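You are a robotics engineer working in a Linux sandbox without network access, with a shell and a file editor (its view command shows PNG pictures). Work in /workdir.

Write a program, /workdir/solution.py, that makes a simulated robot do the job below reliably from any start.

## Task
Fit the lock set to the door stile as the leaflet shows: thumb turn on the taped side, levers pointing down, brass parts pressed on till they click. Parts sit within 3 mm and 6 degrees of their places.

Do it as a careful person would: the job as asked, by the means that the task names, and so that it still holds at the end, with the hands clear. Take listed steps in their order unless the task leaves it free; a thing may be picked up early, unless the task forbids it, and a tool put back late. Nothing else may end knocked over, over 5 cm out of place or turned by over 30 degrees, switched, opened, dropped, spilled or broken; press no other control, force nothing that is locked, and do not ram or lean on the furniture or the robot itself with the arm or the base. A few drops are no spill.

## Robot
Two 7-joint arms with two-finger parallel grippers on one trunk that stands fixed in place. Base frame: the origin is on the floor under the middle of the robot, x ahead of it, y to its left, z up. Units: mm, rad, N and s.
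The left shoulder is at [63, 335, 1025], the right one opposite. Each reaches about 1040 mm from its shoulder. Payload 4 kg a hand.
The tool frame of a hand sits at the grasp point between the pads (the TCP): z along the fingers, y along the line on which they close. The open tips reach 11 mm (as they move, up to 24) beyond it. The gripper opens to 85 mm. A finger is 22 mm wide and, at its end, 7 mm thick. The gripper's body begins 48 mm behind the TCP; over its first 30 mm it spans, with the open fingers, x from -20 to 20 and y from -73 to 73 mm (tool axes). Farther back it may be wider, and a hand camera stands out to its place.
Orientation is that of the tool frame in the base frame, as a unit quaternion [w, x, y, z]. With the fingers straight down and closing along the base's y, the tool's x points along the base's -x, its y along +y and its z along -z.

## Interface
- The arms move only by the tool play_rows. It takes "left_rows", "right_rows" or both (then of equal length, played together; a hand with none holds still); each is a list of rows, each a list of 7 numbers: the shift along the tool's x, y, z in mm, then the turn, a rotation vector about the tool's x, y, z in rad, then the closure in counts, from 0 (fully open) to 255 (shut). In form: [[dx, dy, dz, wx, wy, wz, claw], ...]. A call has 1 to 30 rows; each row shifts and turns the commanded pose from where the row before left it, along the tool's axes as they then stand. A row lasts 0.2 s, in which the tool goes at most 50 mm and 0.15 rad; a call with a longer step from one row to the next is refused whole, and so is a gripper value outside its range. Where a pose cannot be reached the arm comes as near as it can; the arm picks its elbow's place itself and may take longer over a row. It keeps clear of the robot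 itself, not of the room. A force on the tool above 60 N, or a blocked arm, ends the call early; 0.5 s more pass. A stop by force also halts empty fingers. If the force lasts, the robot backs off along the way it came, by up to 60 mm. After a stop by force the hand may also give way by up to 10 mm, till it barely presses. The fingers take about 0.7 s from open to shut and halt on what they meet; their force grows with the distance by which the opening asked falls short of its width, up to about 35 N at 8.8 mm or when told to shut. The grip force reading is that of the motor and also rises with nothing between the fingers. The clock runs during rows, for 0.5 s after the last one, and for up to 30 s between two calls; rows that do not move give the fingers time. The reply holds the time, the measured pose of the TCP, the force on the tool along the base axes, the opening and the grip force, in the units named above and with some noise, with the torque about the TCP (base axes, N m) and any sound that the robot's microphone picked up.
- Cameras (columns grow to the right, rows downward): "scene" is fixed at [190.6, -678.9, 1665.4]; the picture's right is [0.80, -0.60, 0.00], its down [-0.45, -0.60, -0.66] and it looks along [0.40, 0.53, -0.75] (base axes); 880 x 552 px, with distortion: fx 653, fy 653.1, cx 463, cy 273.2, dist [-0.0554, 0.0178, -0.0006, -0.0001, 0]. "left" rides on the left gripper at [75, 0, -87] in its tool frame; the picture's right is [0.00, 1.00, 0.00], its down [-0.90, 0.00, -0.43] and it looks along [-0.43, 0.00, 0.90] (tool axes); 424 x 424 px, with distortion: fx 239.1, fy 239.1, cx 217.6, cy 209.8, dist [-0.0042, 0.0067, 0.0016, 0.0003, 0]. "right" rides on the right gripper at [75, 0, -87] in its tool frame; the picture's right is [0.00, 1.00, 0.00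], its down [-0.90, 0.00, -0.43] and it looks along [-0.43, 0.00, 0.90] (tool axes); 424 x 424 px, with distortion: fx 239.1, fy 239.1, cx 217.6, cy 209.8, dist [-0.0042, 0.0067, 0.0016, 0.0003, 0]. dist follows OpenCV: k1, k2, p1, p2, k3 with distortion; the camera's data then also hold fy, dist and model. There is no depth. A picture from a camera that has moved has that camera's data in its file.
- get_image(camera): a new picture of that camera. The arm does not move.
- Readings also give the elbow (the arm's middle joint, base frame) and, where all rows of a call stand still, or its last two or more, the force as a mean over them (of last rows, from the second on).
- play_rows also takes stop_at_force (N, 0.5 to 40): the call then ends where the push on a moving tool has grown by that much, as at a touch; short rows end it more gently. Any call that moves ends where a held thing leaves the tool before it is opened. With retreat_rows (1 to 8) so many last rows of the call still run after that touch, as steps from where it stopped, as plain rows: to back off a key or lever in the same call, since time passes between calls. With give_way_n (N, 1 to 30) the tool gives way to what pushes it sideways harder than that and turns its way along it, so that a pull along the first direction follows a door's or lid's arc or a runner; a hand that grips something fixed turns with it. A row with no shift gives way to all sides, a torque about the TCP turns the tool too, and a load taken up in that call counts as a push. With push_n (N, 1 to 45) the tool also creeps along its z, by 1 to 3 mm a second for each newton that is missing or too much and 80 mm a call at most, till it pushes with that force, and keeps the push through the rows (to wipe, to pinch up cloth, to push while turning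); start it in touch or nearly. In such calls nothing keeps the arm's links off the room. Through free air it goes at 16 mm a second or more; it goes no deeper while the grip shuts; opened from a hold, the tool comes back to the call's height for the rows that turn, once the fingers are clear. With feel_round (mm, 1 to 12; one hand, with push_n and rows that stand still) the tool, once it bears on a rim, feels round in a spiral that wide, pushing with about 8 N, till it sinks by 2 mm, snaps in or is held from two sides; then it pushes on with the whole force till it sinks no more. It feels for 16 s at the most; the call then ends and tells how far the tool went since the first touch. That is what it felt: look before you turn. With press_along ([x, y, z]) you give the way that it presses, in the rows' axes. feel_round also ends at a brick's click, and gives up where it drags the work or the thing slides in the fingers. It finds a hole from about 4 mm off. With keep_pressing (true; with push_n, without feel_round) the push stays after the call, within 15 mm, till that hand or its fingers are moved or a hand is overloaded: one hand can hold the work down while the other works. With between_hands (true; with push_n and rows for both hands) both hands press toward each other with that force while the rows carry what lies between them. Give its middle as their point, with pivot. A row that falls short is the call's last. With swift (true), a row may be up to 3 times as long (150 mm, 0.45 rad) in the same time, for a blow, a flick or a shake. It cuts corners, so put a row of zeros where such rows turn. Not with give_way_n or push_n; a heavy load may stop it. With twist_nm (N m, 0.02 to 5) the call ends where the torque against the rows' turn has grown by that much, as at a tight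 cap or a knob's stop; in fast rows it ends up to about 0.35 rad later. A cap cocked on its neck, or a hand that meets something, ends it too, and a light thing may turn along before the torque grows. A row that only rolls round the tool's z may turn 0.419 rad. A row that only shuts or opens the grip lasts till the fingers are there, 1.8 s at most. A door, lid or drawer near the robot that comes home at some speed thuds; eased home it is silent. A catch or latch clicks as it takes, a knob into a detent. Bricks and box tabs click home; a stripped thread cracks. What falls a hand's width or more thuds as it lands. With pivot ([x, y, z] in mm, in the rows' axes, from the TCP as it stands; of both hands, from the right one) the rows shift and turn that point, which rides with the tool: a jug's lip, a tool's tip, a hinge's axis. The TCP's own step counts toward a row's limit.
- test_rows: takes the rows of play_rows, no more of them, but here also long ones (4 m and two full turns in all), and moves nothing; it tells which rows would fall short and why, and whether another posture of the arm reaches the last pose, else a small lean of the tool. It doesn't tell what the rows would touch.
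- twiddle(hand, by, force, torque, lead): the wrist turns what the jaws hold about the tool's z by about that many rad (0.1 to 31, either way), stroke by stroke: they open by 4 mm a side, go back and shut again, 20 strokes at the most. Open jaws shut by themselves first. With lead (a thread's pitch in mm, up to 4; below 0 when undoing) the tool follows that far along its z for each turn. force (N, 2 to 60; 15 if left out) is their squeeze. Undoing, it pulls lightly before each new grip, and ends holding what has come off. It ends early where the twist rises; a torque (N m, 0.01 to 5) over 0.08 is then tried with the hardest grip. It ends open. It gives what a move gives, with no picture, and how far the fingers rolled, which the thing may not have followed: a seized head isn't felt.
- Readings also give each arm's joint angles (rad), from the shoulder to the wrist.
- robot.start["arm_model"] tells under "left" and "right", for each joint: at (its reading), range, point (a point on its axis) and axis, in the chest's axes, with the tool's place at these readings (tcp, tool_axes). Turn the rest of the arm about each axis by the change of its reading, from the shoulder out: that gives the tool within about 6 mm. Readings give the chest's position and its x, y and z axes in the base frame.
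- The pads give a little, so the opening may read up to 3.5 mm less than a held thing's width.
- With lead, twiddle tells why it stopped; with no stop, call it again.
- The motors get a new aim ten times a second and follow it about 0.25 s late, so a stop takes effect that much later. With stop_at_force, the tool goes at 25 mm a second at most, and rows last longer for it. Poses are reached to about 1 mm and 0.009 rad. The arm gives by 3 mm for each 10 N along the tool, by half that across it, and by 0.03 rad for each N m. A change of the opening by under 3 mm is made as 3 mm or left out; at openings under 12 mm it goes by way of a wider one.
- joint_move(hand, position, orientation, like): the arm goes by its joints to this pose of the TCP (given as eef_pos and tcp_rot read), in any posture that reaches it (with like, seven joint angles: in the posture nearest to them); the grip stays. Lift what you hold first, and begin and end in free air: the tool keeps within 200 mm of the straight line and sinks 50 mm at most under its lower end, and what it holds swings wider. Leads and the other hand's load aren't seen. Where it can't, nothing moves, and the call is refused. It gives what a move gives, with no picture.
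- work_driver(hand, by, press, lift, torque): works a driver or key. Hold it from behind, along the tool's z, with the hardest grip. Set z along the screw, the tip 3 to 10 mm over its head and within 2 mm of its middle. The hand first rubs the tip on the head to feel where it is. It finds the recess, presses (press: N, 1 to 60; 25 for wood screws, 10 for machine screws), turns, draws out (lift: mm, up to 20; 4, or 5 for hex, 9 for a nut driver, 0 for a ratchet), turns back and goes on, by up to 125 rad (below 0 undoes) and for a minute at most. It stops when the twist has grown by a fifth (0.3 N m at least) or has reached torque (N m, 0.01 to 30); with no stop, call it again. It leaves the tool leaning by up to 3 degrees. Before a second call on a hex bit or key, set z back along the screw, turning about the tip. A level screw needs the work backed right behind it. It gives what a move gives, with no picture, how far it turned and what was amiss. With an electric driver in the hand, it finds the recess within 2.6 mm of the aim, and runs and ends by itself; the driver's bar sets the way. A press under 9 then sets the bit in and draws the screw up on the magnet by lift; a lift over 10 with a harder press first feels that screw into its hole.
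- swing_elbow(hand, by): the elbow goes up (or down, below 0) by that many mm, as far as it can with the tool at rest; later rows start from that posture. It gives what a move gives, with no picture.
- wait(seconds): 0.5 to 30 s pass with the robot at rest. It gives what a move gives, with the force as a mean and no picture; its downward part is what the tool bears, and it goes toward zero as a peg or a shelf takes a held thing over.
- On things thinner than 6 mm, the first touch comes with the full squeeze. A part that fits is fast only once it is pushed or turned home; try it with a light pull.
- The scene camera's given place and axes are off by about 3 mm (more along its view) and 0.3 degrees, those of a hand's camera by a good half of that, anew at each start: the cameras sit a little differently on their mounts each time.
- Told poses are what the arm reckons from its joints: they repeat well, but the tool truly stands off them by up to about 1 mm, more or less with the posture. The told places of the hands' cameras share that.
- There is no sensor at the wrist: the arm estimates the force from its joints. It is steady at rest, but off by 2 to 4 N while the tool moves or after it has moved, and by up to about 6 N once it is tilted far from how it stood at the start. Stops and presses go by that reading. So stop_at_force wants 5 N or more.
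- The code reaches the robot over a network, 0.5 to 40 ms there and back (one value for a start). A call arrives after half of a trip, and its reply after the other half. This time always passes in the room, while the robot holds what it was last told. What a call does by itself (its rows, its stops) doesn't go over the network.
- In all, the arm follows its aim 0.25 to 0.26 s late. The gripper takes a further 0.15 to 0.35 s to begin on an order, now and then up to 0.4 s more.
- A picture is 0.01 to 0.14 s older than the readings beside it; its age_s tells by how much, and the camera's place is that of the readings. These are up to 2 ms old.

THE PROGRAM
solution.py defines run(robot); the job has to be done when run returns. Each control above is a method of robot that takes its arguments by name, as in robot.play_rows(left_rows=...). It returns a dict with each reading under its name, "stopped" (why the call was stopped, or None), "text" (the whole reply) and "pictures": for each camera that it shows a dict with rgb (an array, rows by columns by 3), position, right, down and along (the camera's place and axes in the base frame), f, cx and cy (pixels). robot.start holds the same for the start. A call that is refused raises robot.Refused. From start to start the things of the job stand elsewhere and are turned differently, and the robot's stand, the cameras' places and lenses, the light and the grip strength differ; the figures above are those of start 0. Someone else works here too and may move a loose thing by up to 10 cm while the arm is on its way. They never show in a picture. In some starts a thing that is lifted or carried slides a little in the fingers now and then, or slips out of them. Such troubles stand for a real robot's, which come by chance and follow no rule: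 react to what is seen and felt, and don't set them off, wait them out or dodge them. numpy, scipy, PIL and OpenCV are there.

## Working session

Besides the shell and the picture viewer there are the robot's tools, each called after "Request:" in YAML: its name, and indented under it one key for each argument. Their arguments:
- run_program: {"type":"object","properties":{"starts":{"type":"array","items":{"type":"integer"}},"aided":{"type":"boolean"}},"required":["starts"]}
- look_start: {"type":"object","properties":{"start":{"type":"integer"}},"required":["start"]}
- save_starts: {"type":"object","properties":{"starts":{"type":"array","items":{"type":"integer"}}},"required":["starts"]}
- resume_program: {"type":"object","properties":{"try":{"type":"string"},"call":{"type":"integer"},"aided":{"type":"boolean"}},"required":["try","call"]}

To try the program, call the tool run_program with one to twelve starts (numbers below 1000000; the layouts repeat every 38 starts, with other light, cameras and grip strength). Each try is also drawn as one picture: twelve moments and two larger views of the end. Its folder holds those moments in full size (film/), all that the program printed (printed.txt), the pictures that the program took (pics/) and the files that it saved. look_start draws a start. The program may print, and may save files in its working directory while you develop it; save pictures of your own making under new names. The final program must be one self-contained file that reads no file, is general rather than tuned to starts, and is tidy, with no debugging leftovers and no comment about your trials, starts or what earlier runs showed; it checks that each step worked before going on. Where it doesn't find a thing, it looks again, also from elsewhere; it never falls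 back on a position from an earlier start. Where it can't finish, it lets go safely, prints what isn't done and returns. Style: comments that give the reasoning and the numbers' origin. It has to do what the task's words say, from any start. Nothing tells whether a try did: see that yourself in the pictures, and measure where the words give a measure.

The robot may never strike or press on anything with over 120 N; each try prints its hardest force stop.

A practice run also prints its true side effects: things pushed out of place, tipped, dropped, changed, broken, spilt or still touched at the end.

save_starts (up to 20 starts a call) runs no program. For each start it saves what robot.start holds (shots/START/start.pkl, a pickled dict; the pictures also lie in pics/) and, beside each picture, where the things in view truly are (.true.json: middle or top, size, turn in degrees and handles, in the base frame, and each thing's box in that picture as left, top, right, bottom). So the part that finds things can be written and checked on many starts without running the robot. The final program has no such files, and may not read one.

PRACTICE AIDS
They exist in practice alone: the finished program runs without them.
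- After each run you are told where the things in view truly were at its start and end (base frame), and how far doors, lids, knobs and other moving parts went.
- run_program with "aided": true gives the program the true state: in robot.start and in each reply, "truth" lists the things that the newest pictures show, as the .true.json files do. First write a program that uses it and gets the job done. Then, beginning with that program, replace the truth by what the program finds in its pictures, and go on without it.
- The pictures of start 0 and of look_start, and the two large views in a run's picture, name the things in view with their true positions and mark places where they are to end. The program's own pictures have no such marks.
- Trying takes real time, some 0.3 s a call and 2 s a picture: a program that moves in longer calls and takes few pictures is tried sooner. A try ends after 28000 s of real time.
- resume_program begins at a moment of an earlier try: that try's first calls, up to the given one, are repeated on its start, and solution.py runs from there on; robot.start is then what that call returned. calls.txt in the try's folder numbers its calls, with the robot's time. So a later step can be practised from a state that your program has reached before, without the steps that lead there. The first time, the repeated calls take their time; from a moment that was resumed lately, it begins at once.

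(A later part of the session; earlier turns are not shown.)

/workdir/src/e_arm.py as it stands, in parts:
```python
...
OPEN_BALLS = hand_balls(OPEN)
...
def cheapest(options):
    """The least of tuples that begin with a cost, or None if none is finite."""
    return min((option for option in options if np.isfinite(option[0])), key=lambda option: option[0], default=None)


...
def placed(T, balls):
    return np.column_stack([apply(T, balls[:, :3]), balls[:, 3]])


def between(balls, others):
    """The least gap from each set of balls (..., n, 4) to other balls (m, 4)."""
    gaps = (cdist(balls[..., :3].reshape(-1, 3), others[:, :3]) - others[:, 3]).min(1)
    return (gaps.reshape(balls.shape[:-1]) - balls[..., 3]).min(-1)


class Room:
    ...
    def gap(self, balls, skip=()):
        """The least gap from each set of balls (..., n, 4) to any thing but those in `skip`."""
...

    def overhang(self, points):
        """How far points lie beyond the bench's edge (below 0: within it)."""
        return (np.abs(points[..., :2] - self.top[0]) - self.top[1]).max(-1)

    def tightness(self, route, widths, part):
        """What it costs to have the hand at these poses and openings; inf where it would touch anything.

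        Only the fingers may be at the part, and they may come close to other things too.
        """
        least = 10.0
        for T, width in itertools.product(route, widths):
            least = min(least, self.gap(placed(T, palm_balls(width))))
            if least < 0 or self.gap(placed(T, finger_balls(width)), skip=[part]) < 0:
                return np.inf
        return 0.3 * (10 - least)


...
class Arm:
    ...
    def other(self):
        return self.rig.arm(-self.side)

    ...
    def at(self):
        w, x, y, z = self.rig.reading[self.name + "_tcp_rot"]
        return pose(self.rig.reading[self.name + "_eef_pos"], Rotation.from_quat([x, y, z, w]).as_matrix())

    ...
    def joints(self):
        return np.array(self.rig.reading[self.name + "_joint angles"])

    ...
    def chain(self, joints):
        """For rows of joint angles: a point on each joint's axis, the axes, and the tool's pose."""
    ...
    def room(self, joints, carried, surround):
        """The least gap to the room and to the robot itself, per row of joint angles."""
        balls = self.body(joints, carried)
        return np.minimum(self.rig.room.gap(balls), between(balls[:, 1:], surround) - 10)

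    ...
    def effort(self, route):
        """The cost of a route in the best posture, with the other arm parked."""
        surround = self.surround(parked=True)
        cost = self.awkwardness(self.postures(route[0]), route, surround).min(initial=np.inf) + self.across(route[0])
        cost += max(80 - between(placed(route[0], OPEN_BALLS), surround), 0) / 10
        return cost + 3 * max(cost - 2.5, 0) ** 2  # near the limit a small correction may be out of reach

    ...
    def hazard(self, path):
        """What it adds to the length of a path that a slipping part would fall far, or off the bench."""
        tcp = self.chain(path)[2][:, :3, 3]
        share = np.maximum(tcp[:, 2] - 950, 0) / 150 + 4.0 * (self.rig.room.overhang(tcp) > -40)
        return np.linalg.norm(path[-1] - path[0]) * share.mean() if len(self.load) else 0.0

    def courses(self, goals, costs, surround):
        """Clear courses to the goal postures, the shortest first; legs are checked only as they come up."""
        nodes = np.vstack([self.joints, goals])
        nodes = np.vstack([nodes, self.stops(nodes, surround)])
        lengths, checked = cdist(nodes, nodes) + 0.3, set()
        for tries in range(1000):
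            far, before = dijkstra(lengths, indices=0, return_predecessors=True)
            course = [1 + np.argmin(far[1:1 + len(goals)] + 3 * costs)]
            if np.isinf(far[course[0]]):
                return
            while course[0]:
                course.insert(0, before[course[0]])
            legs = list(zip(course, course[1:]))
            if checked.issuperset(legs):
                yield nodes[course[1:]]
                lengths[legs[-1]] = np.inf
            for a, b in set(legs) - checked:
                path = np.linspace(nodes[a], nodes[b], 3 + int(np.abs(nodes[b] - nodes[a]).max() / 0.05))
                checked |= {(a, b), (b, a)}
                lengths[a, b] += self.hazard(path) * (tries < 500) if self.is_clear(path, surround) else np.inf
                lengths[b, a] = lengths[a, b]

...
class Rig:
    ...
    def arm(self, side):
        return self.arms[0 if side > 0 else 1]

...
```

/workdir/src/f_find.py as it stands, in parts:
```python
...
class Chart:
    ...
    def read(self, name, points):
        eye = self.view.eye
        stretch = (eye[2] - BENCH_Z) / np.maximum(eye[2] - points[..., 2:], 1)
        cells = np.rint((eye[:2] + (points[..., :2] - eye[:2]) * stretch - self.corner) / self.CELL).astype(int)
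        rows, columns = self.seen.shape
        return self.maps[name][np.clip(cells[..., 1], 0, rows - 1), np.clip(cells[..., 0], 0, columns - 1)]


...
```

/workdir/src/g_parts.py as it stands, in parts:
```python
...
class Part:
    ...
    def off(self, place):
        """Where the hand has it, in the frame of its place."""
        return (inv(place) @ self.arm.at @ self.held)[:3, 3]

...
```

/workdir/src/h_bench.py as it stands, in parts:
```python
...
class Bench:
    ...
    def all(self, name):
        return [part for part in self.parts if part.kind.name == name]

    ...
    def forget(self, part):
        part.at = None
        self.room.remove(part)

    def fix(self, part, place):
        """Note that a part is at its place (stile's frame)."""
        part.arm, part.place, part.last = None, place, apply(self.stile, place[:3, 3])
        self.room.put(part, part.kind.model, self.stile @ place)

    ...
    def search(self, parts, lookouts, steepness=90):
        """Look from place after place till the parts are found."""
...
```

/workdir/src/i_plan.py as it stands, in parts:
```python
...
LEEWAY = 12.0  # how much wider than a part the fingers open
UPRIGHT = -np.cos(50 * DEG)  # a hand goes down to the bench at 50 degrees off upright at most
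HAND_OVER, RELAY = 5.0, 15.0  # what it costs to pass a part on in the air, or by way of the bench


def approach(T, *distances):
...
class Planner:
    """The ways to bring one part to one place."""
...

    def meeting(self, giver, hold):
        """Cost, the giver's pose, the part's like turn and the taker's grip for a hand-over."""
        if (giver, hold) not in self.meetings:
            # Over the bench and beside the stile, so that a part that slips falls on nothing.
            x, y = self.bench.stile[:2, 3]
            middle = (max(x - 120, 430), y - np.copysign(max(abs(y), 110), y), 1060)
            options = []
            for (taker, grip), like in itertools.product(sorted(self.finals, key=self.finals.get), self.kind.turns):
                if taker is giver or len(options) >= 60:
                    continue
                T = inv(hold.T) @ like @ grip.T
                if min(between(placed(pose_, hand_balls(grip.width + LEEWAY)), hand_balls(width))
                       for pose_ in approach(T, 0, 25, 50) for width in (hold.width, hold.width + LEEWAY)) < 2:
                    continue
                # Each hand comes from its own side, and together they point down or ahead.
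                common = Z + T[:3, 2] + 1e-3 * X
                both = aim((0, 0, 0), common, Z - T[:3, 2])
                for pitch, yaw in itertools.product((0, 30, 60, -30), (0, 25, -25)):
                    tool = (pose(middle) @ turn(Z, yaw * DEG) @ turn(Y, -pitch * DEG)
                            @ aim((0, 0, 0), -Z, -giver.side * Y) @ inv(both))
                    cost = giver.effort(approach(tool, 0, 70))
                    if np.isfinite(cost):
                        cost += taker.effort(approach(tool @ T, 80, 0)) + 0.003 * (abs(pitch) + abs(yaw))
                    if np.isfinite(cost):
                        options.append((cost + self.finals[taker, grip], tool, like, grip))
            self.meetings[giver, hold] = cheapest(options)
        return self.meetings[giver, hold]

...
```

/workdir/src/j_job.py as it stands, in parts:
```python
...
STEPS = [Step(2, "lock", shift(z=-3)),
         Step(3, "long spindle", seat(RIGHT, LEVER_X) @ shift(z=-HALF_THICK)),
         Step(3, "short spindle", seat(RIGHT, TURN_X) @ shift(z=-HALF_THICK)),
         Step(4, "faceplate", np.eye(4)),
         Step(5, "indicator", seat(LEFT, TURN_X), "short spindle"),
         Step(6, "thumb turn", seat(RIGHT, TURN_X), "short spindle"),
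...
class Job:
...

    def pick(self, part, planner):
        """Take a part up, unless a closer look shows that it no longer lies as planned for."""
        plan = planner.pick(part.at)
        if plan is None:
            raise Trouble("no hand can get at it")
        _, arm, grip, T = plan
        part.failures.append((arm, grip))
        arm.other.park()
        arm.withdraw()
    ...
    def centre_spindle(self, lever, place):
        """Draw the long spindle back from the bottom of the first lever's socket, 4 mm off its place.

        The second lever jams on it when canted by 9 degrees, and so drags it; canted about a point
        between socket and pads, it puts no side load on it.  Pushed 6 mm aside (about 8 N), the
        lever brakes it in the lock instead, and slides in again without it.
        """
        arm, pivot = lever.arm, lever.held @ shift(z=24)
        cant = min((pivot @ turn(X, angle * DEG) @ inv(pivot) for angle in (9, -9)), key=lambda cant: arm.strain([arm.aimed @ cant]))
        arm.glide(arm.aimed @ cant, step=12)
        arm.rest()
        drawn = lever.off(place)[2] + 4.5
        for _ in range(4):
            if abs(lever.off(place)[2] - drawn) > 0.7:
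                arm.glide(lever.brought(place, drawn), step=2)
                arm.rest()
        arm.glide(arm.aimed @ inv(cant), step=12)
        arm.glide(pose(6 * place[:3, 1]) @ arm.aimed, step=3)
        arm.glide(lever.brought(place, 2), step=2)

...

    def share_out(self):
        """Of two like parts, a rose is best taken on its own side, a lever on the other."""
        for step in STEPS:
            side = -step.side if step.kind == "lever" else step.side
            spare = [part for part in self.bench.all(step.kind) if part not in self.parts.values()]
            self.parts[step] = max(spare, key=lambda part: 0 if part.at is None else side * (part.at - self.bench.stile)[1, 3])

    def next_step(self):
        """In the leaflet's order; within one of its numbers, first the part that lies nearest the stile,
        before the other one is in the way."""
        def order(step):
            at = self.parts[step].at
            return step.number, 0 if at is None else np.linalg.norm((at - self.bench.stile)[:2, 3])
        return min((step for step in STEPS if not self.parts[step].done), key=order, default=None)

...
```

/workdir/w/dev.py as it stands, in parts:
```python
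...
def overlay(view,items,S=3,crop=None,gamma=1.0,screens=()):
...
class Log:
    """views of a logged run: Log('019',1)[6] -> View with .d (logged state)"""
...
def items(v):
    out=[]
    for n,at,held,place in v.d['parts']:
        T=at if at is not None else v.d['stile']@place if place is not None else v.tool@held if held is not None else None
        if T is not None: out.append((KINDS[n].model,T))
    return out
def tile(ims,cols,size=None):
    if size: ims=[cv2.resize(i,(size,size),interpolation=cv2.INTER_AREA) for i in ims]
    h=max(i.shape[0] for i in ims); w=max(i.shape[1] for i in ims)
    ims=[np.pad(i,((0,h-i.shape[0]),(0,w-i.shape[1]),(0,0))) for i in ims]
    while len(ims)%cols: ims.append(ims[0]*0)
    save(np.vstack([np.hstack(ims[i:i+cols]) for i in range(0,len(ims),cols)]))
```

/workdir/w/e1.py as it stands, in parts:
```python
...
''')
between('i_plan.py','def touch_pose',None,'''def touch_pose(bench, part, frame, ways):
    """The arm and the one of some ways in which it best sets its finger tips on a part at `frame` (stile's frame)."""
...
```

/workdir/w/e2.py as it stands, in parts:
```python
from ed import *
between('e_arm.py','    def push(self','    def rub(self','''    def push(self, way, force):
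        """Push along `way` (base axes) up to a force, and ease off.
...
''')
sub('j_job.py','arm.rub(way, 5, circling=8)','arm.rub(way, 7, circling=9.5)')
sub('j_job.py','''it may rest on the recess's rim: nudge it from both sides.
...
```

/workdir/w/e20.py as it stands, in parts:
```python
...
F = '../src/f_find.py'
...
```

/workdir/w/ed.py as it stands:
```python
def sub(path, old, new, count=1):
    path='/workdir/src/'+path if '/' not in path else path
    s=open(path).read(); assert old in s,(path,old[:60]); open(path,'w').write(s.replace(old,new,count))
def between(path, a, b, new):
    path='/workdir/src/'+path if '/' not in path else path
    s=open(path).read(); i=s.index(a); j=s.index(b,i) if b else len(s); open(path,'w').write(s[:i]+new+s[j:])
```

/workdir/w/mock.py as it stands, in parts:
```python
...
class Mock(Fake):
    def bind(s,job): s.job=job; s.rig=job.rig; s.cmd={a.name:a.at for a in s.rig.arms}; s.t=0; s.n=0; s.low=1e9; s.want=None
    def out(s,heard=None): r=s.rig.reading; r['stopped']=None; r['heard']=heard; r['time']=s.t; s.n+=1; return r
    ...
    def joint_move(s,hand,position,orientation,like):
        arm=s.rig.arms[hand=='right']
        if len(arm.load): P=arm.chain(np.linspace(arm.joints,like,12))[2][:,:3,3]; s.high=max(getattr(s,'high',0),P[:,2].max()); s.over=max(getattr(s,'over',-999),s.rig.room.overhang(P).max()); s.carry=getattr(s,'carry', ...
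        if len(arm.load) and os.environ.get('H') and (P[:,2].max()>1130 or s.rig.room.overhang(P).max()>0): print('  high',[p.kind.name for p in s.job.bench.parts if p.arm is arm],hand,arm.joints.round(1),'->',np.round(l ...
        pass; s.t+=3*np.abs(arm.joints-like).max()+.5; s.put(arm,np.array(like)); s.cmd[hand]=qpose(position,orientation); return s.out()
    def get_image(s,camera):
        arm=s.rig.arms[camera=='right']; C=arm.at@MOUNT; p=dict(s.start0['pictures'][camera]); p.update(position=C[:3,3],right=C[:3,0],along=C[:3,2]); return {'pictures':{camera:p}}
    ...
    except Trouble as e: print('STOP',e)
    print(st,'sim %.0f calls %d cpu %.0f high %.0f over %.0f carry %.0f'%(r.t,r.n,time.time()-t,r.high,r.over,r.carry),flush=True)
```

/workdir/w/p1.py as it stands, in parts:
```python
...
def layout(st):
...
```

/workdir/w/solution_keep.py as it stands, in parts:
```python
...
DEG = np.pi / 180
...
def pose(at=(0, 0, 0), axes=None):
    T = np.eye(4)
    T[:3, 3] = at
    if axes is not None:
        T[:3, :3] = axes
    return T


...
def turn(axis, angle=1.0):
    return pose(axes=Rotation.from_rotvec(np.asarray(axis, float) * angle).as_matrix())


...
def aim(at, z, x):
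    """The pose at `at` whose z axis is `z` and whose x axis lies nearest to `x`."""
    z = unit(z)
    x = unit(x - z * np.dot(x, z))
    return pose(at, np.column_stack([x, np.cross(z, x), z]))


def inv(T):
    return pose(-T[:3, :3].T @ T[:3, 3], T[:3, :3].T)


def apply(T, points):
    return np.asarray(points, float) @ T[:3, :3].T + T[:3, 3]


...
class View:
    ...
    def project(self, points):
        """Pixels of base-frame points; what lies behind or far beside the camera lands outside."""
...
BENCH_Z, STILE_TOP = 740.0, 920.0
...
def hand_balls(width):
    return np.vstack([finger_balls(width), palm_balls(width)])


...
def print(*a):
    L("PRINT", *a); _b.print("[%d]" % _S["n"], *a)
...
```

```bash
cd /workdir/w; sed -n 150,166p ../src/f_find.py; cat > zz.py <<'EOF'
from dev import *
lg=Log(sys.argv[1],sys.argv[2]); p=np.array(eval(sys.argv[4]),float); R=float(sys.argv[5]); ims=[]
for i in sys.argv[3].split(','):
    v=lg[int(i)]; u=v.project(p[None])[0]; r=int(R*239/np.linalg.norm(v.eye-p))
    im=cv2.copyMakeBorder(overlay(v,[],S=1),300,300,300,300,0); x,y=int(u[0])+300,int(u[1])+300
    im=cv2.resize(im[y-r:y+r,x-r:x+r],(400,400),interpolation=cv2.INTER_CUBIC); cv2.putText(im,i,(10,30),0,0.9,(255,0,255),2); ims.append(im)
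tile(ims,4,400)
EOF
python zz.py 054 555 14,15,16,17 576,-397,755 90
```

```text
        changes = spread(2, 2, 0, 1.0, [turn(Z, a * step) for a in (0, -1, 1)])
        for twin in twins:
            T = scan(self.model, spot @ turn(Z, twin * DEG), [chart.view], changes, chart.screens)
            # One view tells height and tilt poorly, so they are left free only if it doesn't fit as it is.
            for askew in sorted({0.1, self.askew}):
                found.append(fit(self.model, T, [chart.view], (2, 2, max(askew, 0.7), askew, askew, 5), max(askew, 3.0), chart.screens))
                if found[-1][1] > 0.78:
                    break
        spot, share = max(found, key=lambda item: item[1])
        return spot, share * self.likeness(chart, spot[None, :3, 3], yaw_of(spot))[0]

    def odds(self, chart, spot):
        """A weight that decides between like lies on and off a stand, by the wood seen round the spot."""
        probes = apply(spot, self.outer * (1, 1, 0) + self.stand * Z)
        wood = np.mean(chart.read("thing", probes) - chart.read("metal", probes)) / 2
        return 0.6 + min(0.6 * wood / self.wood, 0.6) if self.stand else 1.0
```

View /workdir/w/m.png

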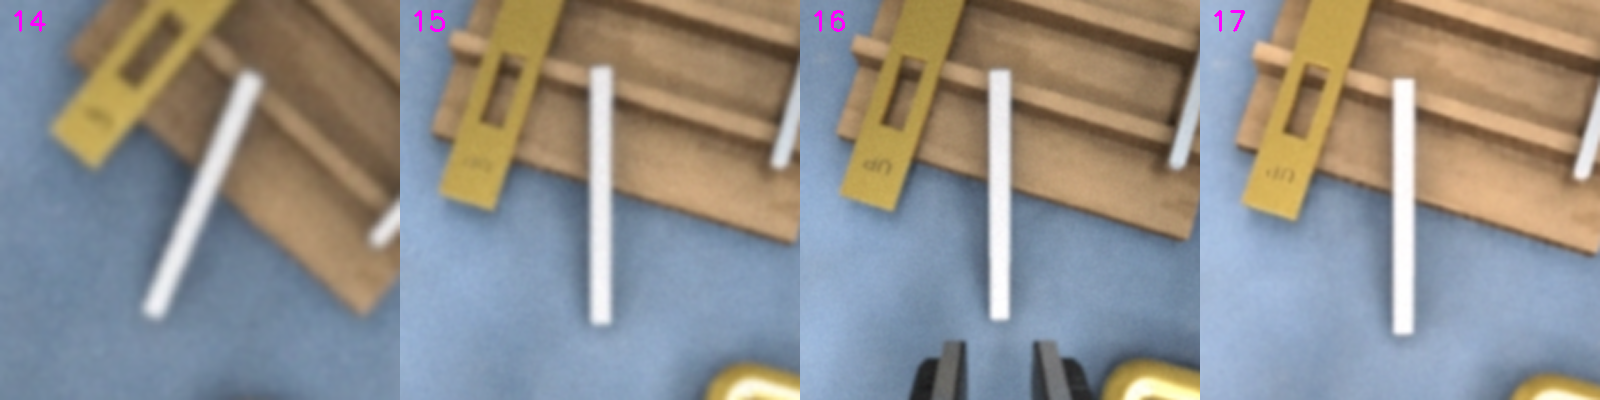

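```bash
cd /workdir/runs; cat > ../w/sp.py <<'EOF'
import glob,re,sys
for pat in sys.argv[1:]:
  for f in sorted(glob.glob(f'/workdir/runs/{pat}*/log.txt')):
    L=open(f).read().split('\n'); Y=None; out=[]; title=''
    for i,l in enumerate(L):
        m=re.search(r'survey -> \[\s*\S+\s+(\S+)',l)
        if m: Y=round(float(m.group(1))/50)*50
        if '========' in l: title=l.split('========')[1].split('cpu')[0].strip()
        if 'centre_spindle' in l and '->' not in l:
            g=next(x for x in L[i::-1] if re.search(r' insert (left|right)',x)).split('insert')[1]
            out.append(title+g)
            for x in L[i:]:
                if 'secure' in x or 'PRINT' in x: break
                m=re.search(r"\('l', (\S+)\)",x); z=re.search(r'\[\s*\S+\s+\S+\s+(\S+?)\s*\]',x); F=re.search(r'F(\[[^\]]*\])',x)
                if F: out.append('%s z%s %s'%('%+d'%(float(m.group(1))-Y) if m else '?',z.group(1),re.sub(' +',' ',F.group(1))))
    e=re.search(r"'long spindle', \[\S+ (\S+),",L[-2] if len(L)>1 else '')
    print(f.split('/')[-2][:3],f.split('/')[-2][-3:],'END',e and float(e.group(1))-Y,'|',' | '.join(out[:4]))
EOF
python ../w/sp.py 050 054
```

```text
050 524 END 1.0 | right lever right w19 #3 | +4 z2.6 [1.1 1.3 0.4] | +1 z5.5 [ 0.4 -7.6 4.1] | +1 z-0.4 [ 1. -3.3 20.5]
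050 526 END 2.0 | right lever right w19 #3 | +4 z2.8 [ 0.8 -2.7 1. ] | +1 z5. [-0.2 -6.2 2.4] | +2 z-0.3 [ 2.5 -4. 19. ]
050 534 END -1.0 | left lever left w19 #3 | -4 z3. [0. 1.3 0.2] | +0 z1.9 [-0.5 -7.1 3.2] | -1 z-0.3 [ 0.8 -2.6 -0.1]
050 536 END 3.0 | right lever right w19 #3 | +4 z2.9 [ 0.5 -0.6 0.9] | +2 z4.9 [ 0.5 -6.2 2.5] | +3 z0.4 [ 1.8 -2.1 18.9]
050 537 END 0.0 | left lever left w19 #3 | -4 z2.8 [1.4 0.7 0.4] | +1 z1.6 [ 2.4 -8.5 4.1] | +0 z0.6 [ 1.9 -4.5 2. ]
050 538 END 2.0 | right lever right w19 #3 | +4 z3. [-0.7 1. 0.8] | +1 z4.8 [-0.5 -5.1 3.6] | +1 z-0.2 [-0.3 -2.6 17.3]
050 539 END -1.0 | right lever right w19 #3 | +4 z2.7 [ 0.6 -0.1 -0.8] | -2 z4.7 [-0.7 -5.3 3.1] | -1 z-0.7 [-0.5 -5.7 17. ]
050 540 END 2.0 | right lever right w19 #3 | +4 z2.4 [ 2.1 -0.7 1.5] | +1 z3.6 [ 1.1 -3. 3.2] | +2 z0.1 [ 1.8 1.1 20.1]
050 541 END 0.0 | right lever right w19 #3 | +4 z2.9 [ 1.6 -2.4 -0.6] | -1 z6.1 [ 0.6 -8.1 2.9] | +0 z-0.5 [ 0.7 -8.5 19. ]
050 542 END 2.0 | right lever right w19 #3 | +4 z2.4 [ 0.5 0.2 -0.5] | +2 z4.1 [-1.1 -4.4 1.2] | +2 z-1.1 [ 2.5 0.5 20.9]
050 543 END 1.0 | right lever right w19 #3 | +4 z2.2 [-0.1 -2.4 2.9] | +1 z4.9 [-0.2 -6.3 6.8] | +1 z0.4 [ 2.2 -3.8 22.6]
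050 544 END 1.0 | right lever right w19 #3 | +4 z2.1 [0.6 0.1 0.5] | +1 z4.4 [ 0.7 -5.4 2.6] | +1 z-0.8 [ 1.4 -1.5 17.8]
054 545 END 1.0 | left lever left w19 #3 | -4 z2.3 [ 0.2 -1. 2. ] | +1 z1.1 [ 0.9 -5.8 3.8] | +1 z0.8 [ 0.4 -1.6 3.5]
054 546 END 0.0 | right lever right w19 #3 | +4 z2.8 [ 1.3 1.2 -0.1] | +0 z5. [ 1.8 -4.7 4.1] | +0 z0.3 [ 2.3 -1.6 19.3]
054 547 END -3.0 | left lever left w19 #3 | -4 z3.6 [ 0.5 1.4 -0.2] | -1 z3.1 [ 2.4 -7.1 2.8] | -3 z-0.3 [ 1.3 -5.1 1.5]
054 548 END -4.0 | 
054 549 END -3.0 | left lever left w19 #1 | -4 z3.8 [-0.1 -1.3 0.1] | -1 z2. [-0.6 -8.2 1.6] | -3 z-0.1 [ 0.3 -3.4 -0. ]
054 550 END 1.0 | right lever right w19 #3 | +4 z3.5 [-0.5 0.1 1.7] | +1 z5.5 [ 0.8 -7.8 2.7] | +1 z-0.1 [ 2.4 -5. 19.8]
054 551 END -4.0 | 
054 552 END 1.0 | right lever right w19 #3 | +4 z3.4 [ 1.5 0.4 -0.4] | +0 z5.1 [ 0.1 -6.2 1.9] | +1 z0. [ 1.3 -4.8 18.6]
054 553 END -2.0 | left lever left w19 #3 | -4 z3.3 [ 0.5 -0.2 0.6] | -1 z1.9 [-0.3 -5.9 1.6] | -2 z-0.5 [-0.1 -4.6 1. ]
054 554 END 1.0 | right lever right w19 #3 | +4 z3.7 [ 1.4 0.3 -1. ] | +1 z4.9 [ 1.9 -5.4 2.4] | +1 z0.7 [ 0.9 -1.6 18.5]
054 555 END -297.0 | 
054 556 END 1.0 | right lever right w19 #3 | +4 z3.5 [-0.8 -0.7 2. ] | +0 z4.6 [-0.3 -5.6 3.9] | +1 z-0.2 [ 1.7 -1.2 19.5]
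```

```bash
cd /workdir/runs; python - <<'EOF'
import glob,re,pickle
for f in sorted(glob.glob('05[04]_start*/views.pkl')):
    V=pickle.load(open(f,'rb')); Y=round(V[-1]['stile'][1,3]/50)*50; seq=[]
    for v in V:
        fixed=[p[0] for p in v['parts'] if p[3] is not None]
        for t in v['truth'] or []:
            if t['name']=='short spindle' and abs(t['centre'][2]-863)<3:
                tag=('T' if 'thumb turn' in fixed else 'I' if 'indicator' in fixed else '-')+'%+d'%(t['centre'][1]-Y)
                if not seq or seq[-1]!=tag: seq.append(tag)
    print(f[:3],f[9:12],' '.join(seq), end=' ; ')
EOF
echo; grep -h "push -> .*'s'" 05[04]_start*/log.txt | grep "w7\.\|w6\.\|w8\." | cut -c1-150 | head -20
```

```text
050 524 --129 --74 --15 -+0 I-1 T-1 ; 050 526 --125 --73 --18 -+0 I-1 ; 050 534 --126 --73 --13 -+1 I+1 T+2 ; 050 536 --127 --73 --15 --1 I-1 T+2 ; 050 537 --128 --74 --15 --1 I-1 T+0 ; 050 538 --129 --74 --15 -+1 I-1 T+1 ; 050 539 --128 --127 --72 --16 --1 I-1 T-1 ; 050 540 --127 --74 --15 --1 -+0 --1 I-1 T-1 ; 050 541 --125 --73 --16 -+0 I+0 T+0 ; 050 542 --129 --74 --14 --1 --2 I+0 T+1 ; 050 543 -+129 -+74 -+19 -+1 I+1 T+1 ; 050 544 --129 --71 --13 --1 I+0 T+2 ; 054 545 --126 --72 --16 -+0 I+1 T+2 ; 054 546 --125 --73 --15 --1 I-1 T+1 ; 054 547 --129 --74 --16 -+0 I-1 T-1 ; 054 548 --127 --73 --16 --1 I-1 T+0 ; 054 549 --127 --74 --16 --1 I+1 T+1 ; 054 550 --127 --126 --73 --14 --1 I-1 T-1 ; 054 551 -+127 -+73 -+15 -+0 I+0 T+0 ; 054 552 --127 --73 --14 -+0 I+0 T+2 ; 054 553 --128 --73 --14 -+0 I-1 T-1 ; 054 554 --126 --72 --13 -+1 I+2 T+2 ; 054 555  ; 054 556 --128 --76 --16 --1 --2 I-1 T-1 ; 
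 397   664   push -> 24 [0.4 0.3 0.5] [ 0.3  0.2 -0.1] F[0.8 1.8 3.8] w8.0 [('l', -50.0), ('s', -51.0)]
 459   728   push -> 24 [-0.6 -0.8  0.7] [-0.1  0.1 -0.2] F[-0.6  0.4  0.9] w7.9 [('l', 49.0), ('s', 51.0)]
 401   643   push -> 24 [0.9 0.8 0.4] [ 0.2  0.2 -0. ] F[0.6 0.4 1.7] w8.0 [('l', -49.0), ('s', -48.0)]
 390   629   push -> 24 [-1.1  0.   0.2] [-0.2  0.2  0. ] F[ 2.   7.7 21.9] w8.1 [('l', -50.0), ('s', -48.0)]
 502   774   push -> 24 [ 0.8  0.  -0.2] [-0.   0.4 -0.1] F[ 0.4 -1.6  2.1] w8.2 [('l', 2.0), ('s', 0.0)]
 394   619   push -> 24 [-0.7  0.3  0.2] [0.  0.4 0. ] F[ 2.4  8.7 21. ] w8.0 [('l', -99.0), ('s', -99.0)]
 393   614   push -> 24 [-0.4 -0.1  0.4] [-0.3 -0.1  0. ] F[-0.1 -0.6 -0.4] w7.9 [('l', -1.0), ('s', -1.0)]
 426   601   push -> 24 [ 0.3 -0.6 -1.1] [-0.2  0.2 -0. ] F[-0.6 -3.6  0.6] w8.0 [('l', 51.0), ('s', 49.0)]
 431   700   push -> 24 [-0.4 -0.5  0.1] [-0.   0.2  0. ] F[ 6.9  5.5 22.7] w7.9 [('l', -99.0), ('s', -100.0)]
 433   709   push -> 24 [-0.8  0.9 -0.9] [ 0.  -0.2 -0.7] F[0.8 1.3 0.6] w8.1 [('l', -1.0), ('s', 1.0)]
 399   657   push -> 24 [ 0.1 -0.3  0.2] [ 0.  -0.2 -0.2] F[ 0.9 -1.3  2.5] w8.1 [('l', 50.0), ('s', 51.0)]
 374   600   push -> 24 [-3.1 -0.3 -0.9] [-0.   0.3  0.2] F[-0.5  0.2  0.3] w8.1 [('l', 0.0), ('s', 2.0)]
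 552   943   push -> 24 [-1.3 -0.3  0.2] [-0.2  0.1 -0.1] F[-0.7  6.4 20. ] w8.1 [('l', -100.0), ('s', -98.0)]
 392   619   push -> 24 [-1.   0.1  0.5] [0.  0.5 0.1] F[ 1.5  4.9 21.3] w7.9 [('l', -50.0), ('s', -49.0)]
 457   742   push -> 24 [-0.4  0.   0.2] [-0.1  0.1 -0. ] F[-2.1  0.6  0.4] w8.0 [('l', 101.0), ('s', 99.0)]
 396   633   push -> 24 [ 0.5 -0.2 -0.2] [-0.1 -0.1 -0.1] F[ 2.7 -2.2  0.9] w8.1 [('l', 50.0), ('s', 50.0)]
 385   583   push -> 24 [-0.4  0.1  0.4] [ 0.1 -0.   0.1] F[ 0.6 -0.5  0.9] w8.0 [('l', -101.0), ('s', -99.0)]
 403   635   push -> 24 [-0.8 -1.2 -0.2] [-0.1 -0.   0.4] F[ 0.3 -0.4  2. ] w8.0 [('l', -100.0), ('s', -101.0)]
 474   774   push -> 24 [-0.2 -0.3  0.3] [-0.   0.2 -0.1] F[ 0.2 -0.2  2.1] w8.0 [('l', 50.0), ('s', 50.0)]
 444   738   push -> 24 [-1.8 -0.8  0.6] [-0.2  0.5  0.1] F[-0.7  1.2 -0.2] w8.0 [('l', -50.0), ('s', -48.0)]
```

```bash
cd /workdir/w; cat > e3.py <<'EOF'
from ed import *
sub('j_job.py','drawn = lever.off(place)[2] + 4.5','drawn = lever.off(place)[2] + 5.8  # about 2 mm are lost to play, and to drag on the way back')
between('e_arm.py','    def overhang(self','    def tightness(self','''    def risk(self, points):
        """What it costs that a part may slip out at these points.

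        From a height of 150 mm it comes to rest within about 70 mm; from higher up it bounces
        further, maybe off the bench.
        """
        bounce = 2 * np.maximum(points[..., 2] - BENCH_Z - 150, 0)
        margin = (self.top[1] - np.abs(points[..., :2] - self.top[0])).min(-1)
        return bounce / 300 + 4 * np.clip(1 - margin / (70 + bounce), 0, 1)

''')
between('e_arm.py','''        tcp = self.chain(path)[2][:, :3, 3]
        share =''','    def courses','''        if not len(self.load):
            return 0.0
        return np.linalg.norm(path[-1] - path[0]) * self.rig.room.risk(self.chain(path)[2][:, :3, 3]).mean()

''')
between('i_plan.py','    def meeting(self','    def pick(self','''    def meeting_places(self):
        """Costs and points for a hand-over: low over the bench beside the stile, best on the side that the part is on."""
        side = np.sign(self.part.last[1] - self.bench.stile[1, 3])
        for x, y, z in itertools.product((-130, -60, 10), (150, 220, -150, -220), (-40, 30, 140)):
            point = apply(self.bench.stile, (x, side * y, z))
            yield self.room.risk(point) + (y < 0) * (0.5 if side * self.place[1, 3] < 0 else 2 * CROSSING), point

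    def meeting(self, giver, hold):
        """Cost, the giver's pose, the part's like turn and the taker's grip for a hand-over."""
        key = giver, hold, self.part.last[1] > self.bench.stile[1, 3]
        if key not in self.meetings:
            ways, places = [], list(self.meeting_places())
            for (taker, grip), like in itertools.product(sorted(self.finals, key=self.finals.get), self.kind.turns):
                T = inv(hold.T) @ like @ grip.T
                if taker is giver or len(ways) > 2500 or min(
                        between(placed(pose_, hand_balls(grip.width + LEEWAY)), hand_balls(width))
                        for pose_ in approach(T, 0, 25, 50) for width in (hold.width, hold.width + LEEWAY)) < 2:
                    continue
                # Each hand comes from its own side, and together they point down or ahead.
                both = aim((0, 0, 0), Z + T[:3, 2] + 1e-3 * X, Z - T[:3, 2])
                for pitch, yaw in itertools.product((0, 30, 60, -30), (0, 25, -25)):
                    lean = turn(Z, yaw * DEG) @ turn(Y, -pitch * DEG) @ aim((0, 0, 0), -Z, -giver.side * Y) @ inv(both)
                    ways += [(cost + self.finals[taker, grip] + 0.003 * (abs(pitch) + abs(yaw)), pose(point) @ lean, like, grip)
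                             for cost, point in places]
            options = [(np.inf,)]
            for cost, tool, like, grip in sorted(ways, key=lambda way: way[0]):
                if cost > min(option[0] for option in options) - 0.5:
                    break
                taking = tool @ inv(hold.T) @ like @ grip.T
                balls = [placed(T, OPEN_BALLS) for T in approach(tool, 0, 70) + approach(taking, 80, 0)]
                if self.room.gap(np.vstack([*balls, placed(tool @ inv(hold.T), self.kind.balls)]), skip=[self.part]) > 35:
                    cost += giver.effort(approach(tool, 0, 70))
                    if cost < min(option[0] for option in options):
                        options.append((cost + giver.other.effort(approach(taking, 80, 0)), tool, like, grip))
            self.meetings[key] = cheapest(options)
        return self.meetings[key]

''')
sub('i_plan.py','''HAND_OVER, RELAY = 5.0, 15.0  # what it costs to pass a part on in the air, or by way of the bench
''','''HAND_OVER, RELAY = 5.0, 15.0  # what it costs to pass a part on in the air, or by way of the bench
CROSSING = 3.0  # and to carry it high over the stile
''')
EOF
python e3.py; cat > lev.py <<'EOF'
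import p1, sys, time
from dev import *
for st in map(int,sys.argv[1:]):
    job=p1.layout(st); b=job.bench; job.share_out(); out=[]
    for s in STEPS[:8]: b.forget(job.parts[s]); b.fix(job.parts[s],s.place)
    for s in STEPS[8:]:
        pl=Planner(b,job.parts[s],s.place)
        for lever in b.all('lever'):
            if lever.at is None: out.append('?'); continue
            pl.part=lever; t=time.process_time(); p=pl.pick(lever.at); same=(lever.at[1,3]-b.stile[1,3])*s.side>0
            m=p and pl.meeting(p[1],p[2])
            out.append('%s%s %s %s t%.0f'%(s.title[0].upper(),'=' if same else 'x',p and '%.1f'%p[0],m and (m[1][:3,3]-b.stile[:3,3]).astype(int).tolist(),time.process_time()-t))
    print(st,b.stile[:2,3].astype(int),' | '.join(sorted(out,key=lambda o:o[1:2])),flush=True)
EOF
python -c "
import pickle,collections;S=pickle.load(open('stilexy.pkl','rb'));print(sorted(collections.Counter(tuple(map(int,v)) for v in (S.values() if isinstance(S,dict) else S)).items()))"; (timeout 500 python lev.py 0 1 2 3 4 5 > l1.txt 2>&1 &) ; timeout 500 python lev.py 18 19 20 21 22 23; cat l1.txt
```

```text
[((520, -300), 1), ((520, -100), 2), ((520, -50), 1), ((520, 50), 1), ((570, -100), 2), ((570, -50), 4), ((570, 0), 3), ((570, 50), 3), ((570, 100), 2), ((620, -100), 4), ((620, -50), 4), ((620, 0), 3), ((620, 50), 1), ((620, 100), 1), ((670, -100), 3), ((670, -50), 1), ((670, 50), 2)]
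18 [ 570 -100] R= 8.1 [-130, -150, -40] t2 | L= 6.1 [-130, 220, -40] t0 | Rx 5.8 [-130, 220, -40] t0 | Lx 6.3 [-60, -220, -40] t1
19 [520  50] R= 8.3 [-60, -220, -40] t2 | L= 7.2 [-60, 220, -40] t1 | Rx 6.8 [-130, 220, -40] t0 | Lx 7.7 [-60, -220, 30] t2
20 [570 -50] R= 6.8 [-60, -220, -40] t1 | L= 6.1 [-130, 220, -40] t0 | Rx 5.8 [-130, 220, -40] t0 | Lx 6.2 [-60, -220, -40] t1
21 [570 -50] R= 7.2 [-130, -220, -40] t1 | L= 6.0 [-130, 220, -40] t0 | Rx 5.8 [-130, 220, -40] t0 | Lx 6.2 [-60, -220, -40] t1
22 [670 -50] R= 6.7 [-130, -220, -40] t0 | L= 6.2 [-130, 220, -40] t0 | Rx 5.8 [-130, 220, -40] t0 | Lx 6.2 [-130, -220, -40] t0
23 [ 570 -100] R= 8.8 [-130, -220, -40] t2 | L= 5.9 [-130, 220, -40] t0 | Rx 5.8 [-130, 220, -40] t0 | Lx 6.3 [-60, -220, -40] t1
0 [ 670 -100] R= 7.4 [-130, -150, -40] t1 | L= 6.3 [-130, 220, -40] t0 | Rx 6.2 [-130, 150, -40] t0 | Lx 6.3 [-130, -220, -40] t1
1 [670  50] R= 6.0 [-130, -220, -40] t0 | L= 6.8 [-130, 220, -40] t0 | Rx 6.1 [-130, 220, -40] t0 | Lx 5.9 [-130, -220, -40] t1
2 [620 -50] R= 6.6 [-130, -220, -40] t0 | L= 6.0 [-130, 220, -40] t0 | Rx 5.8 [-130, 220, -40] t0 | Lx 6.3 [-130, -220, -40] t0
3 [ 520 -300] R= 15.4 None t2 | L= 6.9 [-130, 220, -40] t0 | Rx 5.9 [-130, 220, -40] t1 | Lx 7.5 [-130, 220, -40] t5
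4 [620 -50] R= 6.6 [-130, -220, -40] t0 | L= 6.1 [-130, 220, -40] t0 | Rx 5.8 [-130, 220, -40] t0 | Lx 6.4 [-130, -220, -40] t0
5 [620   0] R= 6.7 [-130, -220, -40] t0 | L= 6.8 [-130, 220, -40] t0 | Rx 5.9 [-130, 220, -40] t0 | Lx 6.1 [-130, -220, -40] t1
```

```bash
cd /workdir/w; cat > e4.py <<'EOF'
from ed import *
between('i_plan.py','    def meeting_places(self','    def meeting(self','''    def meeting_places(self):
        """Costs and points for a hand-over, low beside the stile; its far side is for parts that must cross anyway."""
        side = np.sign(self.part.last[1] - self.bench.stile[1, 3])
        for x, y, z in itertools.product((-130, -60, 10), (150, 220, -150, -220), (-40, 30, 140)):
            point = apply(self.bench.stile, (x, side * y, z))
            yield self.room.risk(point) + (y < 0) * (0.5 if side * self.place[1, 3] < 0 else 6), point

''')
sub('i_plan.py','CROSSING = 3.0  # and to carry it high over the stile\n','')
between('j_job.py','    def share_out(self','    def next_step','''    def share_out(self):
        """Of two like parts, each is taken on its own side, so that it needn't be carried high over the stile."""
        for step in STEPS:
            spare = [part for part in self.bench.all(step.kind) if part not in self.parts.values()]
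            self.parts[step] = max(spare, key=lambda part: 0 if part.at is None else step.side * (part.at - self.bench.stile)[1, 3])

''')
s=open('mock.py').read()
a=s.index("        if len(arm.load): P=arm.chain"); b=s.index("        pass; s.t+=")
s=s[:a]+'''        if len(arm.load):
            P=arm.chain(np.linspace(arm.joints,like,12))[2][:,:3,3]; k=[p.kind.name for p in s.job.bench.parts if p.arm is arm][0][:2]; dt=3*np.abs(arm.joints-like).max()
            r=s.stat.setdefault(k,[0,0,0]); r[0]=max(r[0],P[:,2].max()-740); r[1]+=dt; r[2]+=dt*s.rig.room.risk(P).mean()
'''+s[b:]
s=s.replace("s.want=None","s.want=None; s.stat={}")
s=s[:s.index("    print(st,'sim")]+"    print(st,'sim %.0f cpu %.0f'%(r.t,time.time()-t),' '.join('%s:%.0f/%.0f/%.0f'%(k,*v) for k,v in r.stat.items()),flush=True)\n"
open('mock.py','w').write(s)
EOF
python e4.py; (timeout 560 python mock.py 0 1 2 3 4 5 6 7 8 > l1.txt 2>&1 &) ; timeout 560 python mock.py 18 19 20 21 22 23 24 25 26; sleep 5; cat l1.txt
```

```text
18 sim 949 cpu 44 lo:350/18/3 sh:146/2/0 fa:278/13/1 in:154/6/0 th:165/12/0 ro:595/16/13 le:222/28/2
19 sim 963 cpu 46 lo:350/16/4 sh:300/4/3 fa:278/6/1 in:229/5/7 th:165/10/0 ro:427/19/23 le:204/24/1
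20 sim 957 cpu 34 lo:350/14/4 sh:146/11/0 fa:278/7/3 in:154/13/0 th:175/16/0 ro:142/16/0 le:197/30/0
21 sim 918 cpu 31 lo:350/14/4 sh:146/2/0 fa:278/5/2 in:147/12/0 th:165/9/0 ro:154/9/1 le:209/28/0
22 sim 958 cpu 52 lo:449/17/17 sh:146/11/0 fa:280/7/3 in:154/11/0 th:345/6/22 ro:379/17/29 le:200/30/1
23 sim 972 cpu 41 lo:350/15/6 sh:146/11/0 fa:278/12/2 in:154/6/0 th:165/14/0 ro:142/23/0 le:146/31/2
24 sim 956 cpu 42 lo:350/15/4 sh:146/10/0 fa:280/7/1 in:154/12/0 th:165/3/0 ro:162/23/0 le:159/33/4
25 sim 923 cpu 43 lo:350/18/3 sh:146/10/0 fa:278/11/4 in:184/3/0 th:165/12/0 ro:142/10/0 le:175/19/0
26 sim 957 cpu 44 lo:350/16/4 sh:146/13/0 fa:280/6/1 in:154/13/1 th:165/9/0 ro:284/19/25 le:244/33/4
0 sim 974 cpu 46 lo:350/14/5 sh:146/11/0 fa:280/6/2 in:154/13/0 th:194/11/2 ro:348/23/43 le:200/26/2
1 sim 864 cpu 27 lo:350/2/1 sh:146/1/0 fa:280/7/3 in:156/4/1 th:165/7/0 ro:180/9/0 le:146/29/1
2 sim 914 cpu 30 lo:350/13/3 sh:146/12/0 fa:280/7/1 in:154/4/0 th:166/4/1 ro:146/17/0 le:146/28/0
3 sim 986 cpu 77 lo:350/14/6 sh:146/9/0 fa:278/9/1 in:147/10/0 th:165/9/1 ro:296/25/5 le:375/29/36
4 sim 972 cpu 41 lo:350/14/4 sh:146/10/0 fa:280/8/3 in:154/13/0 th:165/8/1 ro:142/16/0 le:193/30/4
5 sim 932 cpu 37 lo:350/12/2 sh:155/10/0 fa:280/6/3 in:154/3/0 th:160/3/0 ro:331/17/14 le:159/27/1
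6 sim 944 cpu 50 lo:350/13/5 sh:146/10/0 fa:280/7/3 in:154/13/1 th:165/9/0 ro:396/21/19 le:168/26/1
7 sim 942 cpu 41 lo:350/15/5 sh:155/10/0 fa:280/6/3 in:154/12/0 th:165/5/1 ro:321/9/7 le:204/30/1
```

```bash
cd /workdir/w; python - <<'EOF'
s=open('mock.py').read()
s=s.replace("        pass; s.t+=","            if os.environ.get('H') and s.rig.room.risk(P).mean()*dt>3: print('  ',k,hand,arm.joints.round(1),'->',np.round(like,1),(P[0]-s.job.bench.stile[:3,3]).round(),(P[-1]-s.job.bench.stile[:3,3]).round(),'top %.0f risk %.0f'%(P[:,2].max()-920,s.rig.room.risk(P).mean()*dt))\n        pass; s.t+=")
open('mock.py','w').write(s)
EOF
(H=1 timeout 560 python mock.py 0 22 > l1.txt 2>&1 &) ; H=1 timeout 560 python mock.py 18 19 ; sleep 12; cat l1.txt
```

```text
   ro right [ 0.8  0.8  0.5  1.1 -0.8  1.5  1.9] -> [ 0.4  0.3  0.5  1.  -0.7  1.2  2.1] [-80. 188.  10.] [102. -11. 415.] top 415 risk 5
   ro right [ 0.4  0.3  0.5  1.  -0.7  1.2  2.1] -> [-0.6  0.9 -0.4  1.6 -0.9  1.3  2.6] [102. -11. 415.] [ -13. -158.   46.] top 415 risk 8
18 sim 949 cpu 44 lo:350/18/3 sh:146/2/0 fa:278/13/1 in:154/6/0 th:165/12/0 ro:595/16/13 le:222/28/2
   in left [ 0.4  0.6 -1.3  2.   0.9  1.4  0.7] -> [-0.2  0.6 -0.7  1.7  0.8  1.7  1. ] [-253.  -13.   27.] [-109.  335.   49.] top 49 risk 4
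   ro right [ 1.2  1.1 -0.4  0.8  0.7  1.8 -1. ] -> [ 0.9  0.7 -0.1  1.2 -0.4  1.8 -0.4] [-207.   83.  -67.] [-303.   42.   69.] top 69 risk 11
   ro right [ 0.9  0.7 -0.1  1.2 -0.4  1.8 -0.4] -> [ 0.3  0.4  0.4  1.   0.3  1.5 -1.3] [-303.   42.   69.] [  83. -438.  247.] top 247 risk 9
19 sim 963 cpu 46 lo:350/16/4 sh:300/4/3 fa:278/6/1 in:229/5/7 th:165/10/0 ro:427/19/23 le:204/24/1
   ro left [ 1.   0.9 -0.5  1.2  1.3  1.1 -1.8] -> [ 0.9  0.6  0.   1.6 -0.4  0.9 -0.7] [-187. -130.    7.] [-363.  -19.  -51.] top 7 risk 18
   ro left [ 0.9  0.6  0.   1.6 -0.4  0.9 -0.7] -> [ 0.7  0.4  0.5  2.  -2.2  0.7  0.3] [-363.  -19.  -51.] [-66.  63. 168.] top 168 risk 21
0 sim 974 cpu 47 lo:350/14/5 sh:146/11/0 fa:280/6/2 in:154/13/0 th:194/11/2 ro:348/23/43 le:200/26/2
   lo left [ 0.6  0.4  0.9  1.8 -0.9  0.7  1.1] -> [ 0.2  0.4  0.4  1.7 -0.8  0.8  0.4] [-54. 345.  95.] [-22. 292. 101.] top 101 risk 5
   lo left [ 0.2  0.4  0.4  1.7 -0.8  0.8  0.4] -> [ 0.8  0.5  0.5  1.  -0.   1.  -0.5] [-22. 292. 101.] [ 18.  73. 269.] top 269 risk 8
   fa right [-0.3  0.7  0.   1.3 -0.3  1.2  1.9] -> [ 0.6  0.9  0.4  0.6 -0.2  1.4 -0.3] [ -60. -351.  -21.] [ 40.  -0. 100.] top 100 risk 3
   th right [ 0.6  0.6 -0.6  1.6  0.8  1.2  1.2] -> [ 0.5  0.3 -1.2  1.6  0.7  1.3  1.2] [-258.   57.   38.] [-404.  114.  165.] top 165 risk 8
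   th right [ 0.5  0.3 -1.2  1.6  0.7  1.3  1.2] -> [-0.6  1.4 -1.4  0.8  0.2  1.3  1.5] [-404.  114.  165.] [  38. -145.   57.] top 165 risk 12
   ro left [ 0.8  0.9 -0.4  0.9  0.4  0.8 -1. ] -> [ 0.4  0.5  0.1  0.9 -0.   1.5 -0.5] [-156. -288.   46.] [-81. 167. 199.] top 199 risk 7
   ro left [ 0.4  0.5  0.1  0.9 -0.   1.5 -0.5] -> [ 0.2  0.7  0.   1.4 -1.1  1.5  0.4] [-81. 167. 199.] [-181.   36.   88.] top 199 risk 12
   ro left [ 0.2  0.7  0.   1.4 -1.1  1.5  0.4] -> [-0.   0.9  0.   2.  -2.1  1.4  1.3] [-181.   36.   88.] [-26. 140.  29.] top 92 risk 8
22 sim 958 cpu 50 lo:449/17/17 sh:146/11/0 fa:280/7/3 in:154/11/0 th:345/6/22 ro:379/17/29 le:200/30/1
```

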